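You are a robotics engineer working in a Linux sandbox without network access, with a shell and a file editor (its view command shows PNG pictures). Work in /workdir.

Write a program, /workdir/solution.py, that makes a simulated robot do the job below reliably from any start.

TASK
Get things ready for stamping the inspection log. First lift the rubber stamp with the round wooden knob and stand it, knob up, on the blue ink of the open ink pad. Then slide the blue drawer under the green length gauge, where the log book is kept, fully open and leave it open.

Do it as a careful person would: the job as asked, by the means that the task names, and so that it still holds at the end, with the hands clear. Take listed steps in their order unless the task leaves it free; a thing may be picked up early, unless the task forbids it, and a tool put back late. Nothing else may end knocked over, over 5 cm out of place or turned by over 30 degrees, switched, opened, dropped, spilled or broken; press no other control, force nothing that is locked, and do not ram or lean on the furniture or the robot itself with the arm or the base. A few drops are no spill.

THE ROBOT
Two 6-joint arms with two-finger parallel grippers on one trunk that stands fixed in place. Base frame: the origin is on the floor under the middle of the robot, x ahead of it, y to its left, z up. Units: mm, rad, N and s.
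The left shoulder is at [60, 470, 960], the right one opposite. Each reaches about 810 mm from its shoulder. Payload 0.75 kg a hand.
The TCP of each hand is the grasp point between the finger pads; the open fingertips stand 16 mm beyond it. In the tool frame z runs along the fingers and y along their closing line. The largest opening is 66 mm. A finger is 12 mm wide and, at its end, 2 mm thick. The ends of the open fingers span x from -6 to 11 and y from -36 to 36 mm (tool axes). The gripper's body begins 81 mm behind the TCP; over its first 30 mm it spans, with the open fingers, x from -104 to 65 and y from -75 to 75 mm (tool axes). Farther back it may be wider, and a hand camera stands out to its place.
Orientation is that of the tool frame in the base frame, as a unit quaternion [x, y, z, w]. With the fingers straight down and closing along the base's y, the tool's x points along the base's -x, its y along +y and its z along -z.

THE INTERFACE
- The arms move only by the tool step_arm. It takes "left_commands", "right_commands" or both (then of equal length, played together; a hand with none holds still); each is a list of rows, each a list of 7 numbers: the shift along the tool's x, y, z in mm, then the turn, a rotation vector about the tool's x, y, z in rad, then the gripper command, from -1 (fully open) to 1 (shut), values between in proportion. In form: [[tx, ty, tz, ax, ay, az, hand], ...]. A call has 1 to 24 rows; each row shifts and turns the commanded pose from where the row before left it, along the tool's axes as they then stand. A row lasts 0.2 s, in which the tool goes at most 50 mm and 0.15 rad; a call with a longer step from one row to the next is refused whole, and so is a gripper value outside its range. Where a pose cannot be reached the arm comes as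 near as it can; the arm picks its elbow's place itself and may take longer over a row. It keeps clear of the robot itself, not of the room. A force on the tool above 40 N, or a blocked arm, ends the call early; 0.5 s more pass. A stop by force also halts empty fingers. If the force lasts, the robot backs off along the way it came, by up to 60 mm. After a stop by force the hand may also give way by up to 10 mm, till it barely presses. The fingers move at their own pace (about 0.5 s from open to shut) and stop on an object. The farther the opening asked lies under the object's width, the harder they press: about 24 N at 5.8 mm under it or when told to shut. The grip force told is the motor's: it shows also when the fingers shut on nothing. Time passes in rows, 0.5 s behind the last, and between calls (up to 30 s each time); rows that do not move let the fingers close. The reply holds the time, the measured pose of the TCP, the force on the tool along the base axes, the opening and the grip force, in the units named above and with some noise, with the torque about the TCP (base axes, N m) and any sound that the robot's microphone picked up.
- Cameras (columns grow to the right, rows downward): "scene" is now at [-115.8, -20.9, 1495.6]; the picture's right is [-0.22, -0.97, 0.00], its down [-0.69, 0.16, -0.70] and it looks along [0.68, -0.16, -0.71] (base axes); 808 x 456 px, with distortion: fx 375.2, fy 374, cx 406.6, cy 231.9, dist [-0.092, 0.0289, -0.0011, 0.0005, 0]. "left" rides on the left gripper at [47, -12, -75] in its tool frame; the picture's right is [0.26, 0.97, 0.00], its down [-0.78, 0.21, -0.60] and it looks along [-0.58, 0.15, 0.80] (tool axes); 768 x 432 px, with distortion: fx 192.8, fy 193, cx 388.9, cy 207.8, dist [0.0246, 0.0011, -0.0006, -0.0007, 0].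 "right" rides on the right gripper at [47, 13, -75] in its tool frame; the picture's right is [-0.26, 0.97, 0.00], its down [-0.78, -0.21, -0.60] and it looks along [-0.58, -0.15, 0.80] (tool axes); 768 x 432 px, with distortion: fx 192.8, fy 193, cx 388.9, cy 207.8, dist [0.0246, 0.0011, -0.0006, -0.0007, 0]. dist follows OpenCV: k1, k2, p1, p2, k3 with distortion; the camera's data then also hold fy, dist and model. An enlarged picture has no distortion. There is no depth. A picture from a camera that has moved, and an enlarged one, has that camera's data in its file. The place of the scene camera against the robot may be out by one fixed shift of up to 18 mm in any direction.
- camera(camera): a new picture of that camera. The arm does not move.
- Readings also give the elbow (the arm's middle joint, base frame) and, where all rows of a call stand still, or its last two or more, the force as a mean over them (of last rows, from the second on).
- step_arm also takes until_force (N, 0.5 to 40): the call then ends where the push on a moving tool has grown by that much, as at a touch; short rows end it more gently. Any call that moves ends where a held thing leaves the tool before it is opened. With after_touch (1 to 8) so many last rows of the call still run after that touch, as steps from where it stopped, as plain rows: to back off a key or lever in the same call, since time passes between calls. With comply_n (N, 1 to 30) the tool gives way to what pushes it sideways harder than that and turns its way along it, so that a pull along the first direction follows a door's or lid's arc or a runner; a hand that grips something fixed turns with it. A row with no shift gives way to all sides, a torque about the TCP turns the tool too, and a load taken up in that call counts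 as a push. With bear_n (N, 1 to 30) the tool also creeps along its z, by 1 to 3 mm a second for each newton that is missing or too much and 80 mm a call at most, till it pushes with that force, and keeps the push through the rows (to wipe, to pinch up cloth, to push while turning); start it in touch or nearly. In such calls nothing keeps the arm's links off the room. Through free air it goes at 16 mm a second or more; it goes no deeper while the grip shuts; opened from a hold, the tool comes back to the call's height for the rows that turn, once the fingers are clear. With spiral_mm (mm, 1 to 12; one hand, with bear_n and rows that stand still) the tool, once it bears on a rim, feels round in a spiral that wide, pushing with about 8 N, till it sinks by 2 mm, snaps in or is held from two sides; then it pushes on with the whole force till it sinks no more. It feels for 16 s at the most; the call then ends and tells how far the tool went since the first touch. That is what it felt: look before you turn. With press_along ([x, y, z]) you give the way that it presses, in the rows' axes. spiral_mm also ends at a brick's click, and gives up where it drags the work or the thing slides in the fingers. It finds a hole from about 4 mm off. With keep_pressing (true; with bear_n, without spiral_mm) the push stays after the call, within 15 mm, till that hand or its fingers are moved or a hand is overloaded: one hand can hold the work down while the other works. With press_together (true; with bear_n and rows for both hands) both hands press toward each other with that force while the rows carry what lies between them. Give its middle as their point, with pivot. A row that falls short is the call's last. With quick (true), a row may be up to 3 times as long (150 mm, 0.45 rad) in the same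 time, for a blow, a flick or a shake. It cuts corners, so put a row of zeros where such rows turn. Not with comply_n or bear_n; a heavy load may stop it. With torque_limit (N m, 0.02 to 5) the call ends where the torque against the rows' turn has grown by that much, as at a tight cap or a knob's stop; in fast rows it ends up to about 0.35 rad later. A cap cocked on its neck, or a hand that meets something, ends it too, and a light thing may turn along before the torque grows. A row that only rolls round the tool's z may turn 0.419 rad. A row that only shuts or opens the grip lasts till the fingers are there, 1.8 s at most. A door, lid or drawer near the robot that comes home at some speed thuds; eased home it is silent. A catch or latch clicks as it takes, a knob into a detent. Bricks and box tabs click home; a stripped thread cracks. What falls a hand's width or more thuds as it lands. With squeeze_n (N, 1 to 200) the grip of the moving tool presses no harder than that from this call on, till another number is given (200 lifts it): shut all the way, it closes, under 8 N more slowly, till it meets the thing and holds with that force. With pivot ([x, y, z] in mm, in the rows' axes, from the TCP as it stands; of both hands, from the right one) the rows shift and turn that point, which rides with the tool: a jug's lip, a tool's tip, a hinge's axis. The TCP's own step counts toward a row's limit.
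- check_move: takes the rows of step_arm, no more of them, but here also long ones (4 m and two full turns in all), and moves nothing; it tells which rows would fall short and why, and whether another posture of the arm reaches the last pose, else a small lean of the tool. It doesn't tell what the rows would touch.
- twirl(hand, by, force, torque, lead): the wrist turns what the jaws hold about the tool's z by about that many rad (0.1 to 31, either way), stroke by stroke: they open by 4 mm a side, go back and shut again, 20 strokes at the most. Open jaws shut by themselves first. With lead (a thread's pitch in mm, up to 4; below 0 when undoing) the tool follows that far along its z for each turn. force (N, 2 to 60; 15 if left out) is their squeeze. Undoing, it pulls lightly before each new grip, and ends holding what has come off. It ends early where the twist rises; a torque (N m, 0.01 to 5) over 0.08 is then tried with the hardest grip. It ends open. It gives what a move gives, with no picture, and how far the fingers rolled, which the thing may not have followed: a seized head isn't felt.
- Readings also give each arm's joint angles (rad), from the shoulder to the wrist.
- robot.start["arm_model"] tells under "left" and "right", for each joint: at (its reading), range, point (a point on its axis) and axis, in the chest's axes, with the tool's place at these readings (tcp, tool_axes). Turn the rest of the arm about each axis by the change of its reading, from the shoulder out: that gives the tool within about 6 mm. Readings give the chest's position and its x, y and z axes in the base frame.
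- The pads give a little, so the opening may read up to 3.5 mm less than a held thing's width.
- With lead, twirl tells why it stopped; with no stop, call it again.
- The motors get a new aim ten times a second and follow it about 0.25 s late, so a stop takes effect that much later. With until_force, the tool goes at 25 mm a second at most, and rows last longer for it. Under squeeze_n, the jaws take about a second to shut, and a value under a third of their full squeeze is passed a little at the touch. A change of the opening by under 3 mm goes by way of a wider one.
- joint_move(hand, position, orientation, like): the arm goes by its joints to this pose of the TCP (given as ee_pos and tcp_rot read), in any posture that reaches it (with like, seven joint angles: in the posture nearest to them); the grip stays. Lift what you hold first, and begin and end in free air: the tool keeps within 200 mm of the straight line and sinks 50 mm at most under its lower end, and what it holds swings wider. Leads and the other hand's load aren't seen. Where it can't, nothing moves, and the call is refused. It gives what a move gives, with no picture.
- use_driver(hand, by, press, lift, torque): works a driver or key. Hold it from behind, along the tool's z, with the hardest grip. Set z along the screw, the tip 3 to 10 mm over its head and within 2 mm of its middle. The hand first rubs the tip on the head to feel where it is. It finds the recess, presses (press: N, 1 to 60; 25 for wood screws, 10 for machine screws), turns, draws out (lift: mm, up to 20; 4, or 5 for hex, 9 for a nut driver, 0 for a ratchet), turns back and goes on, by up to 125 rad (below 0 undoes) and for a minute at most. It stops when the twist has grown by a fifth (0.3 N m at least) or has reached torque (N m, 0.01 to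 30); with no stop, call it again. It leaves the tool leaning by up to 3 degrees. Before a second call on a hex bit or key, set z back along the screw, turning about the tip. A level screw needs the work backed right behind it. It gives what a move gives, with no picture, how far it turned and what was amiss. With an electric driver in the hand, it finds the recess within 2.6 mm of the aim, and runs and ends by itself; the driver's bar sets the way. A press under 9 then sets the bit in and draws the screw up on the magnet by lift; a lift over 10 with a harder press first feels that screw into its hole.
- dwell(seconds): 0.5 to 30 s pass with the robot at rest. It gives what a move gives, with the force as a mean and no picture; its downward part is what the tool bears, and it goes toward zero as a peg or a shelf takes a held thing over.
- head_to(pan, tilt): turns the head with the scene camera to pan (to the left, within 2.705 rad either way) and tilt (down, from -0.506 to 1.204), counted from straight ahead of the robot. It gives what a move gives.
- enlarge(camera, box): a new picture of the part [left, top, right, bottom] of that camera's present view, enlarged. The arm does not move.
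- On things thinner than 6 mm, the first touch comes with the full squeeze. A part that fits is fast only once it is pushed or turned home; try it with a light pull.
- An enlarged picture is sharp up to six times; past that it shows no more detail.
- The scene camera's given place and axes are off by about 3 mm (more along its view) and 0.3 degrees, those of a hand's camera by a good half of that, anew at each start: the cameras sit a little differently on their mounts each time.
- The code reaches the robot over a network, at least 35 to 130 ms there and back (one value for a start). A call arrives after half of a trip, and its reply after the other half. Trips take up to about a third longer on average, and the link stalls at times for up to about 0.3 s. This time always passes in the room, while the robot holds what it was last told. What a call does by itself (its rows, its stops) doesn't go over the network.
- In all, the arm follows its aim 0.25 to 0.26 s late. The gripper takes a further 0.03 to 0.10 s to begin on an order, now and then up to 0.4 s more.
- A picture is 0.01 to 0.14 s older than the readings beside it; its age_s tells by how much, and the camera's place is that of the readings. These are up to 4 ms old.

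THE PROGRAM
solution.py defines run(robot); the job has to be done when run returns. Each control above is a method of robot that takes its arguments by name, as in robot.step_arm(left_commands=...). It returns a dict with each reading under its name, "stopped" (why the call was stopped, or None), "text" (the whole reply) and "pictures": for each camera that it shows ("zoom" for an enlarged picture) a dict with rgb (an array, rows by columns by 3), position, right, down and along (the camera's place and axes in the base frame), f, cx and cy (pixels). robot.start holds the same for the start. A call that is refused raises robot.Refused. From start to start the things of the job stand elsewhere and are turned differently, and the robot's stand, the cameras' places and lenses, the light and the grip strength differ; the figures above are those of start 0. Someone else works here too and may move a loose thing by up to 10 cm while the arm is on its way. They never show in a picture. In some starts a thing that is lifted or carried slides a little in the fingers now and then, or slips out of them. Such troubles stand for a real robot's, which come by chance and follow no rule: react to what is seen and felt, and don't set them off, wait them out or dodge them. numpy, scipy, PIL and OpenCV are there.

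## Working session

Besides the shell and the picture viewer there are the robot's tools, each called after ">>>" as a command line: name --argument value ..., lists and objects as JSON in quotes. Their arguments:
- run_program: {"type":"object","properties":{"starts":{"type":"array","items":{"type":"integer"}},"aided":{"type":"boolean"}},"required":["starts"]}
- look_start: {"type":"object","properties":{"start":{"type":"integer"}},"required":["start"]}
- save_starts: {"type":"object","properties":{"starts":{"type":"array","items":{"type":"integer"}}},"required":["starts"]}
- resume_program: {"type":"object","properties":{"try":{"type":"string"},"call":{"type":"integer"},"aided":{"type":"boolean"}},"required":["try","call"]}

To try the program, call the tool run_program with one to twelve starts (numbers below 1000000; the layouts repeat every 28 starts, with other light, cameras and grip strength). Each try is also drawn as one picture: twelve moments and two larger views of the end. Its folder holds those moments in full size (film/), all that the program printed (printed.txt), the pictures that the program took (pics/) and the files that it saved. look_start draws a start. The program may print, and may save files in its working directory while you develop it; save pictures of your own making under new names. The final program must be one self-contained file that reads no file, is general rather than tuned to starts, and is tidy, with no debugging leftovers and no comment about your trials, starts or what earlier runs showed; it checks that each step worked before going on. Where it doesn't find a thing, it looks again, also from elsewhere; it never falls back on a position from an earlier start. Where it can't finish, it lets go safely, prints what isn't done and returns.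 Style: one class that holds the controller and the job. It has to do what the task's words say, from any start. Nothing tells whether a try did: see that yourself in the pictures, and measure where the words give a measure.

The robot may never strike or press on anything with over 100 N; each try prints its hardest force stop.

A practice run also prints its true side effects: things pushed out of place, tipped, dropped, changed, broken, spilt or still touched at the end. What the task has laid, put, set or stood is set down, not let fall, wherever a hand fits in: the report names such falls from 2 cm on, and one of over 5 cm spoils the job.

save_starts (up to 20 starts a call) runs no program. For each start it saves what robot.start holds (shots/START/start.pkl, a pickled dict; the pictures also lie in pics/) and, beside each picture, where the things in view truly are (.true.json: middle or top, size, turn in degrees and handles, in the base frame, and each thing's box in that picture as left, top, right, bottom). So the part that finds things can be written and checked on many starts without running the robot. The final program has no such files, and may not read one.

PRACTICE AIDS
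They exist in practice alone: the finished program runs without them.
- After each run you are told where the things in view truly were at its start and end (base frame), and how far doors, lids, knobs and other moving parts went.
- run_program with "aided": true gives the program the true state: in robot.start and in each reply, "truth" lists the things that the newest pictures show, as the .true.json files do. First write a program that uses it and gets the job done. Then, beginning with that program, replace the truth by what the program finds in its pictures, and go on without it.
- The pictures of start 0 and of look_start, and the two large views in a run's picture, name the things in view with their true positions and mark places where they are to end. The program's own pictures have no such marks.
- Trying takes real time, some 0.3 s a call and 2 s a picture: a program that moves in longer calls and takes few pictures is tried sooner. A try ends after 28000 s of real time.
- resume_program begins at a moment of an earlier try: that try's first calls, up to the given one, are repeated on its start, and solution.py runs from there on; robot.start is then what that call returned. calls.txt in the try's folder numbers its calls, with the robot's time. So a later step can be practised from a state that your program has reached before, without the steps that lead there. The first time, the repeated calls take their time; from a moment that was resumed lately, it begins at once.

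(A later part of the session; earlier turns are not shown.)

>>> run_program --starts '[2033,2034,2035,2036,2037,2038,2039,2040]'

```text
start 2033: the program ran to its end; ended at 119 s after 86 calls; force stops 0; side effects: none; picture: runs/029_start2033/film.png
truly, at the start (base frame, mm): rubber stamp middle [675.0, 248.0, 889.0], turned -9.0 degrees; ink pad middle [618.0, 20.0, 857.0], turned 17.0 degrees; left bench drawer middle [702.0, 55.0, 679.0], slid to 0.0 (shut 0.0, open 340.0); ink pad lid middle [598.0, 90.0, 853.0], turned to 0.0 degrees (shut 180.0, open 0.0); gauge anvil middle [820.0, 100.0, 930.0], slid to -0.0 (shut 0.0, open 62.0)
truly, at the end (base frame, mm): rubber stamp middle [626.0, 17.0, 903.0], turned 11.0 degrees; ink pad middle [619.0, 20.0, 857.0], turned 17.0 degrees; left bench drawer middle [362.0, 55.0, 679.0], slid to 340.0 (shut 0.0, open 340.0)
truly, parts that move: left bench drawer slides from 0 (shut) to 340 (open) mm: 0 at the start, 0 to 340 on the way, 340 at the end; ink pad lid turns from 180 (shut) to 0 (open) degrees: 0 at the start, 0 to 0 on the way, -0 at the end; gauge anvil slides from 0 (shut) to 62 (open) mm: -0 at the start, -0 to -0 on the way, -0 at the end; tare key slides from 0 (shut) to 4 (open) mm: -0 at the start, -0 to -0 on the way, -0 at the end; scale power key slides from 0 (shut) to 4 (open) mm: -0 at the start, -0 to -0 on the way, -0 at the end; gauge power key slides from 0 (shut) to 4 (open) mm: -0 at the start, -0 to -0 on the way, -0 at the end
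Done: the stamp stands on the ink and the drawer is fully open.

start 2034: the program ran to its end; ended at 134 s after 93 calls; force stops 0; side effects: none; picture: runs/029_start2034/film.png
truly, at the start (base frame, mm): rubber stamp middle [608.0, 47.0, 889.0], turned 72.0 degrees; ink pad middle [728.0, -216.0, 857.0], turned -149.0 degrees; left bench drawer middle [702.0, 5.0, 679.0], slid to 0.0 (shut 0.0, open 340.0)
truly, at the end (base frame, mm): rubber stamp middle [730.0, -217.0, 903.0], turned 43.0 degrees; ink pad middle [728.0, -216.0, 857.0], turned -149.0 degrees; left bench drawer middle [362.0, 5.0, 679.0], slid to 340.0 (shut 0.0, open 340.0)
truly, parts that move: left bench drawer slides from 0 (shut) to 340 (open) mm: 0 at the start, 0 to 340 on the way, 340 at the end; gauge anvil slides from 0 (shut) to 62 (open) mm: -0 at the start, -0 to -0 on the way, -0 at the end; ink pad lid turns from 180 (shut) to 0 (open) degrees: 0 at the start, 0 to 0.1 on the way, 0 at the end; tare key slides from 0 (shut) to 4 (open) mm: -0 at the start, -0 to -0 on the way, -0 at the end; scale power key slides from 0 (shut) to 4 (open) mm: -0 at the start, -0 to -0 on the way, -0 at the end; right bench drawer slides from 0 (shut) to 340 (open) mm: 0 at the start, 0 to 0 on the way, 0 at the end; gauge power key slides from 0 (shut) to 4 (open) mm: -0 at the start, -0 to -0 on the way, -0 at the end
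Done: the stamp stands on the ink and the drawer is fully open.

start 2035: the program ran to its end; ended at 119 s after 82 calls; force stops 0; side effects: none; picture: runs/029_start2035/film.png
truly, at the start (base frame, mm): rubber stamp middle [607.0, 58.0, 889.0], turned -50.0 degrees; ink pad middle [696.0, -116.0, 857.0], turned 138.0 degrees; left bench drawer middle [702.0, 55.0, 679.0], slid to 0.0 (shut 0.0, open 340.0); ink pad lid middle [647.0, -170.0, 853.0], turned to 0.0 degrees (shut 180.0, open 0.0)
truly, at the end (base frame, mm): rubber stamp middle [700.0, -113.0, 903.0], turned -59.0 degrees; ink pad middle [696.0, -116.0, 857.0], turned 138.0 degrees; left bench drawer middle [362.0, 55.0, 679.0], slid to 340.0 (shut 0.0, open 340.0)
truly, parts that move: left bench drawer slides from 0 (shut) to 340 (open) mm: 0 at the start, 0 to 340 on the way, 340 at the end; ink pad lid turns from 180 (shut) to 0 (open) degrees: 0 at the start, 0 to 0 on the way, -0 at the end; gauge anvil slides from 0 (shut) to 62 (open) mm: -0 at the start, -0 to -0 on the way, -0 at the end; tare key slides from 0 (shut) to 4 (open) mm: -0 at the start, -0 to -0 on the way, -0 at the end; scale power key slides from 0 (shut) to 4 (open) mm: -0 at the start, -0 to -0 on the way, -0 at the end; right bench drawer slides from 0 (shut) to 340 (open) mm: 0 at the start, 0 to 0 on the way, 0 at the end; gauge power key slides from 0 (shut) to 4 (open) mm: -0 at the start, -0 to -0 on the way, -0 at the end
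Done: the stamp stands on the ink and the drawer is fully open.

start 2036: the program ran to its end; ended at 119 s after 84 calls; force stops 0; side effects: none; picture: runs/029_start2036/film.png
truly, at the start (base frame, mm): rubber stamp middle [673.0, 250.0, 889.0], turned -74.0 degrees; ink pad middle [586.0, 55.0, 857.0], turned 124.0 degrees; left bench drawer middle [652.0, 55.0, 679.0], slid to 0.0 (shut 0.0, open 340.0); ink pad lid middle [526.0, 13.0, 853.0], turned to 0.0 degrees (shut 180.0, open 0.0)
truly, at the end (base frame, mm): rubber stamp middle [588.0, 55.0, 903.0], turned -58.0 degrees; ink pad middle [586.0, 55.0, 857.0], turned 124.0 degrees; left bench drawer middle [312.0, 55.0, 679.0], slid to 340.0 (shut 0.0, open 340.0)
truly, parts that move: left bench drawer slides from 0 (shut) to 340 (open) mm: 0 at the start, 0 to 340 on the way, 340 at the end; ink pad lid turns from 180 (shut) to 0 (open) degrees: 0 at the start, 0 to 0 on the way, 0 at the end; gauge anvil slides from 0 (shut) to 62 (open) mm: -0 at the start, -0 to -0 on the way, -0 at the end; gauge power key slides from 0 (shut) to 4 (open) mm: -0 at the start, -0 to -0 on the way, -0 at the end; tare key slides from 0 (shut) to 4 (open) mm: -0 at the start, -0 to -0 on the way, -0 at the end; scale power key slides from 0 (shut) to 4 (open) mm: -0 at the start, -0 to -0 on the way, -0 at the end
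Done: the stamp stands on the ink and the drawer is fully open.

start 2037: the program ran to its end; ended at 113 s after 84 calls; force stops 0; side effects: none; picture: runs/029_start2037/film.png
truly, at the start (base frame, mm): rubber stamp middle [619.0, 29.0, 889.0], turned -76.0 degrees; ink pad middle [606.0, -119.0, 857.0], turned 27.0 degrees; left bench drawer middle [652.0, 55.0, 679.0], slid to 0.0 (shut 0.0, open 340.0); ink pad lid middle [573.0, -54.0, 853.0], turned to -0.0 degrees (shut 180.0, open 0.0); gauge anvil middle [770.0, 100.0, 930.0], slid to -0.0 (shut 0.0, open 62.0)
truly, at the end (base frame, mm): rubber stamp middle [609.0, -122.0, 903.0], turned -129.0 degrees; ink pad middle [606.0, -119.0, 857.0], turned 27.0 degrees; left bench drawer middle [312.0, 55.0, 679.0], slid to 340.0 (shut 0.0, open 340.0)
truly, parts that move: left bench drawer slides from 0 (shut) to 340 (open) mm: 0 at the start, 0 to 340 on the way, 340 at the end; ink pad lid turns from 180 (shut) to 0 (open) degrees: -0 at the start, -0 to -0 on the way, -0 at the end; gauge anvil slides from 0 (shut) to 62 (open) mm: -0 at the start, -0 to -0 on the way, -0 at the end; tare key slides from 0 (shut) to 4 (open) mm: -0 at the start, -0 to -0 on the way, -0 at the end; scale power key slides from 0 (shut) to 4 (open) mm: -0 at the start, -0 to -0 on the way, -0 at the end; gauge power key slides from 0 (shut) to 4 (open) mm: -0 at the start, -0 to -0 on the way, -0 at the end; right bench drawer slides from 0 (shut) to 340 (open) mm: 0 at the start, 0 to 0 on the way, 0 at the end
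Done: the stamp stands on the ink and the drawer is fully open.

start 2038: the program ran to its end; ended at 117 s after 87 calls; force stops 0; side effects: none; picture: runs/029_start2038/film.png
truly, at the start (base frame, mm): rubber stamp middle [571.0, 32.0, 889.0], turned -44.0 degrees; ink pad middle [651.0, -111.0, 857.0], turned 78.0 degrees; left bench drawer middle [652.0, -45.0, 679.0], slid to 0.0 (shut 0.0, open 340.0); ink pad lid middle [579.0, -95.0, 853.0], turned to 0.0 degrees (shut 180.0, open 0.0)
truly, at the end (base frame, mm): rubber stamp middle [651.0, -110.0, 903.0], turned -94.0 degrees; ink pad middle [651.0, -111.0, 857.0], turned 78.0 degrees; left bench drawer middle [312.0, -45.0, 679.0], slid to 340.0 (shut 0.0, open 340.0)
truly, parts that move: left bench drawer slides from 0 (shut) to 340 (open) mm: 0 at the start, 0 to 340 on the way, 340 at the end; ink pad lid turns from 180 (shut) to 0 (open) degrees: 0 at the start, 0 to 0.1 on the way, 0 at the end; gauge anvil slides from 0 (shut) to 62 (open) mm: -0 at the start, -0 to -0 on the way, -0 at the end; tare key slides from 0 (shut) to 4 (open) mm: -0 at the start, -0 to -0 on the way, -0 at the end; scale power key slides from 0 (shut) to 4 (open) mm: -0 at the start, -0 to -0 on the way, -0 at the end; gauge power key slides from 0 (shut) to 4 (open) mm: -0 at the start, -0 to -0 on the way, -0 at the end
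Done: the stamp stands on the ink and the drawer is fully open.

start 2039: the program ran to its end; ended at 172 s after 125 calls; force stops 0; side effects: none; picture: runs/029_start2039/film.png
truly, at the start (base frame, mm): rubber stamp middle [630.0, 318.0, 889.0], turned 132.0 degrees; ink pad middle [548.0, -152.0, 857.0], turned 35.0 degrees; left bench drawer middle [652.0, 55.0, 679.0], slid to 0.0 (shut 0.0, open 340.0); ink pad lid middle [506.0, -92.0, 853.0], turned to 0.0 degrees (shut 180.0, open 0.0)
truly, at the end (base frame, mm): rubber stamp middle [550.0, -153.0, 903.0], turned 35.0 degrees; ink pad middle [548.0, -152.0, 857.0], turned 35.0 degrees; left bench drawer middle [312.0, 55.0, 679.0], slid to 340.0 (shut 0.0, open 340.0)
truly, parts that move: left bench drawer slides from 0 (shut) to 340 (open) mm: 0 at the start, 0 to 340 on the way, 340 at the end; ink pad lid turns from 180 (shut) to 0 (open) degrees: 0 at the start, 0 to 0 on the way, -0 at the end; gauge anvil slides from 0 (shut) to 62 (open) mm: -0 at the start, -0 to -0 on the way, -0 at the end; tare key slides from 0 (shut) to 4 (open) mm: -0 at the start, -0 to -0 on the way, -0 at the end; gauge power key slides from 0 (shut) to 4 (open) mm: -0 at the start, -0 to -0 on the way, -0 at the end; scale power key slides from 0 (shut) to 4 (open) mm: -0 at the start, -0 to -0 on the way, -0 at the end; right bench drawer slides from 0 (shut) to 340 (open) mm: 0 at the start, 0 to 0 on the way, 0 at the end
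Done: the stamp stands on the ink and the drawer is fully open.

start 2040: the program ran to its end; ended at 160 s after 115 calls; force stops 0; side effects: none; picture: runs/029_start2040/film.png
truly, at the start (base frame, mm): rubber stamp middle [651.0, 109.0, 889.0], turned -74.0 degrees; ink pad middle [634.0, -149.0, 857.0], turned -94.0 degrees; left bench drawer middle [702.0, -45.0, 679.0], slid to 0.0 (shut 0.0, open 340.0); ink pad lid middle [706.0, -155.0, 853.0], turned to 0.0 degrees (shut 180.0, open 0.0)
truly, at the end (base frame, mm): rubber stamp middle [634.0, -150.0, 903.0], turned -90.0 degrees; ink pad middle [634.0, -149.0, 857.0], turned -94.0 degrees; left bench drawer middle [362.0, -45.0, 679.0], slid to 340.0 (shut 0.0, open 340.0)
truly, parts that move: left bench drawer slides from 0 (shut) to 340 (open) mm: 0 at the start, 0 to 340 on the way, 340 at the end; ink pad lid turns from 180 (shut) to 0 (open) degrees: 0 at the start, 0 to 0 on the way, 0 at the end; gauge anvil slides from 0 (shut) to 62 (open) mm: -0 at the start, -0 to -0 on the way, -0 at the end; tare key slides from 0 (shut) to 4 (open) mm: -0 at the start, -0 to -0 on the way, -0 at the end; scale power key slides from 0 (shut) to 4 (open) mm: -0 at the start, -0 to -0 on the way, -0 at the end; gauge power key slides from 0 (shut) to 4 (open) mm: -0 at the start, -0 to -0 on the way, -0 at the end
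Done: the stamp stands on the ink and the drawer is fully open.
```

```bash
cd /workdir; cmp solution.py runs/029_start2040/solution.py && cmp solution.py runs/027_start2013/solution.py && echo same; grep -c "^class " solution.py; grep -nE "truth|pickle|[^_]open\(|Dev|MODES|trial|earlier" solution.py; grep -i "stop\|force" runs/027_start2014/calls.txt; cat runs/027_start*/printed.txt runs/028_start*/printed.txt runs/029_start*/printed.txt | grep . | sort | uniq -c
```

```text
same
1
     28 Done: the stamp stands on the ink and the drawer is fully open.
```

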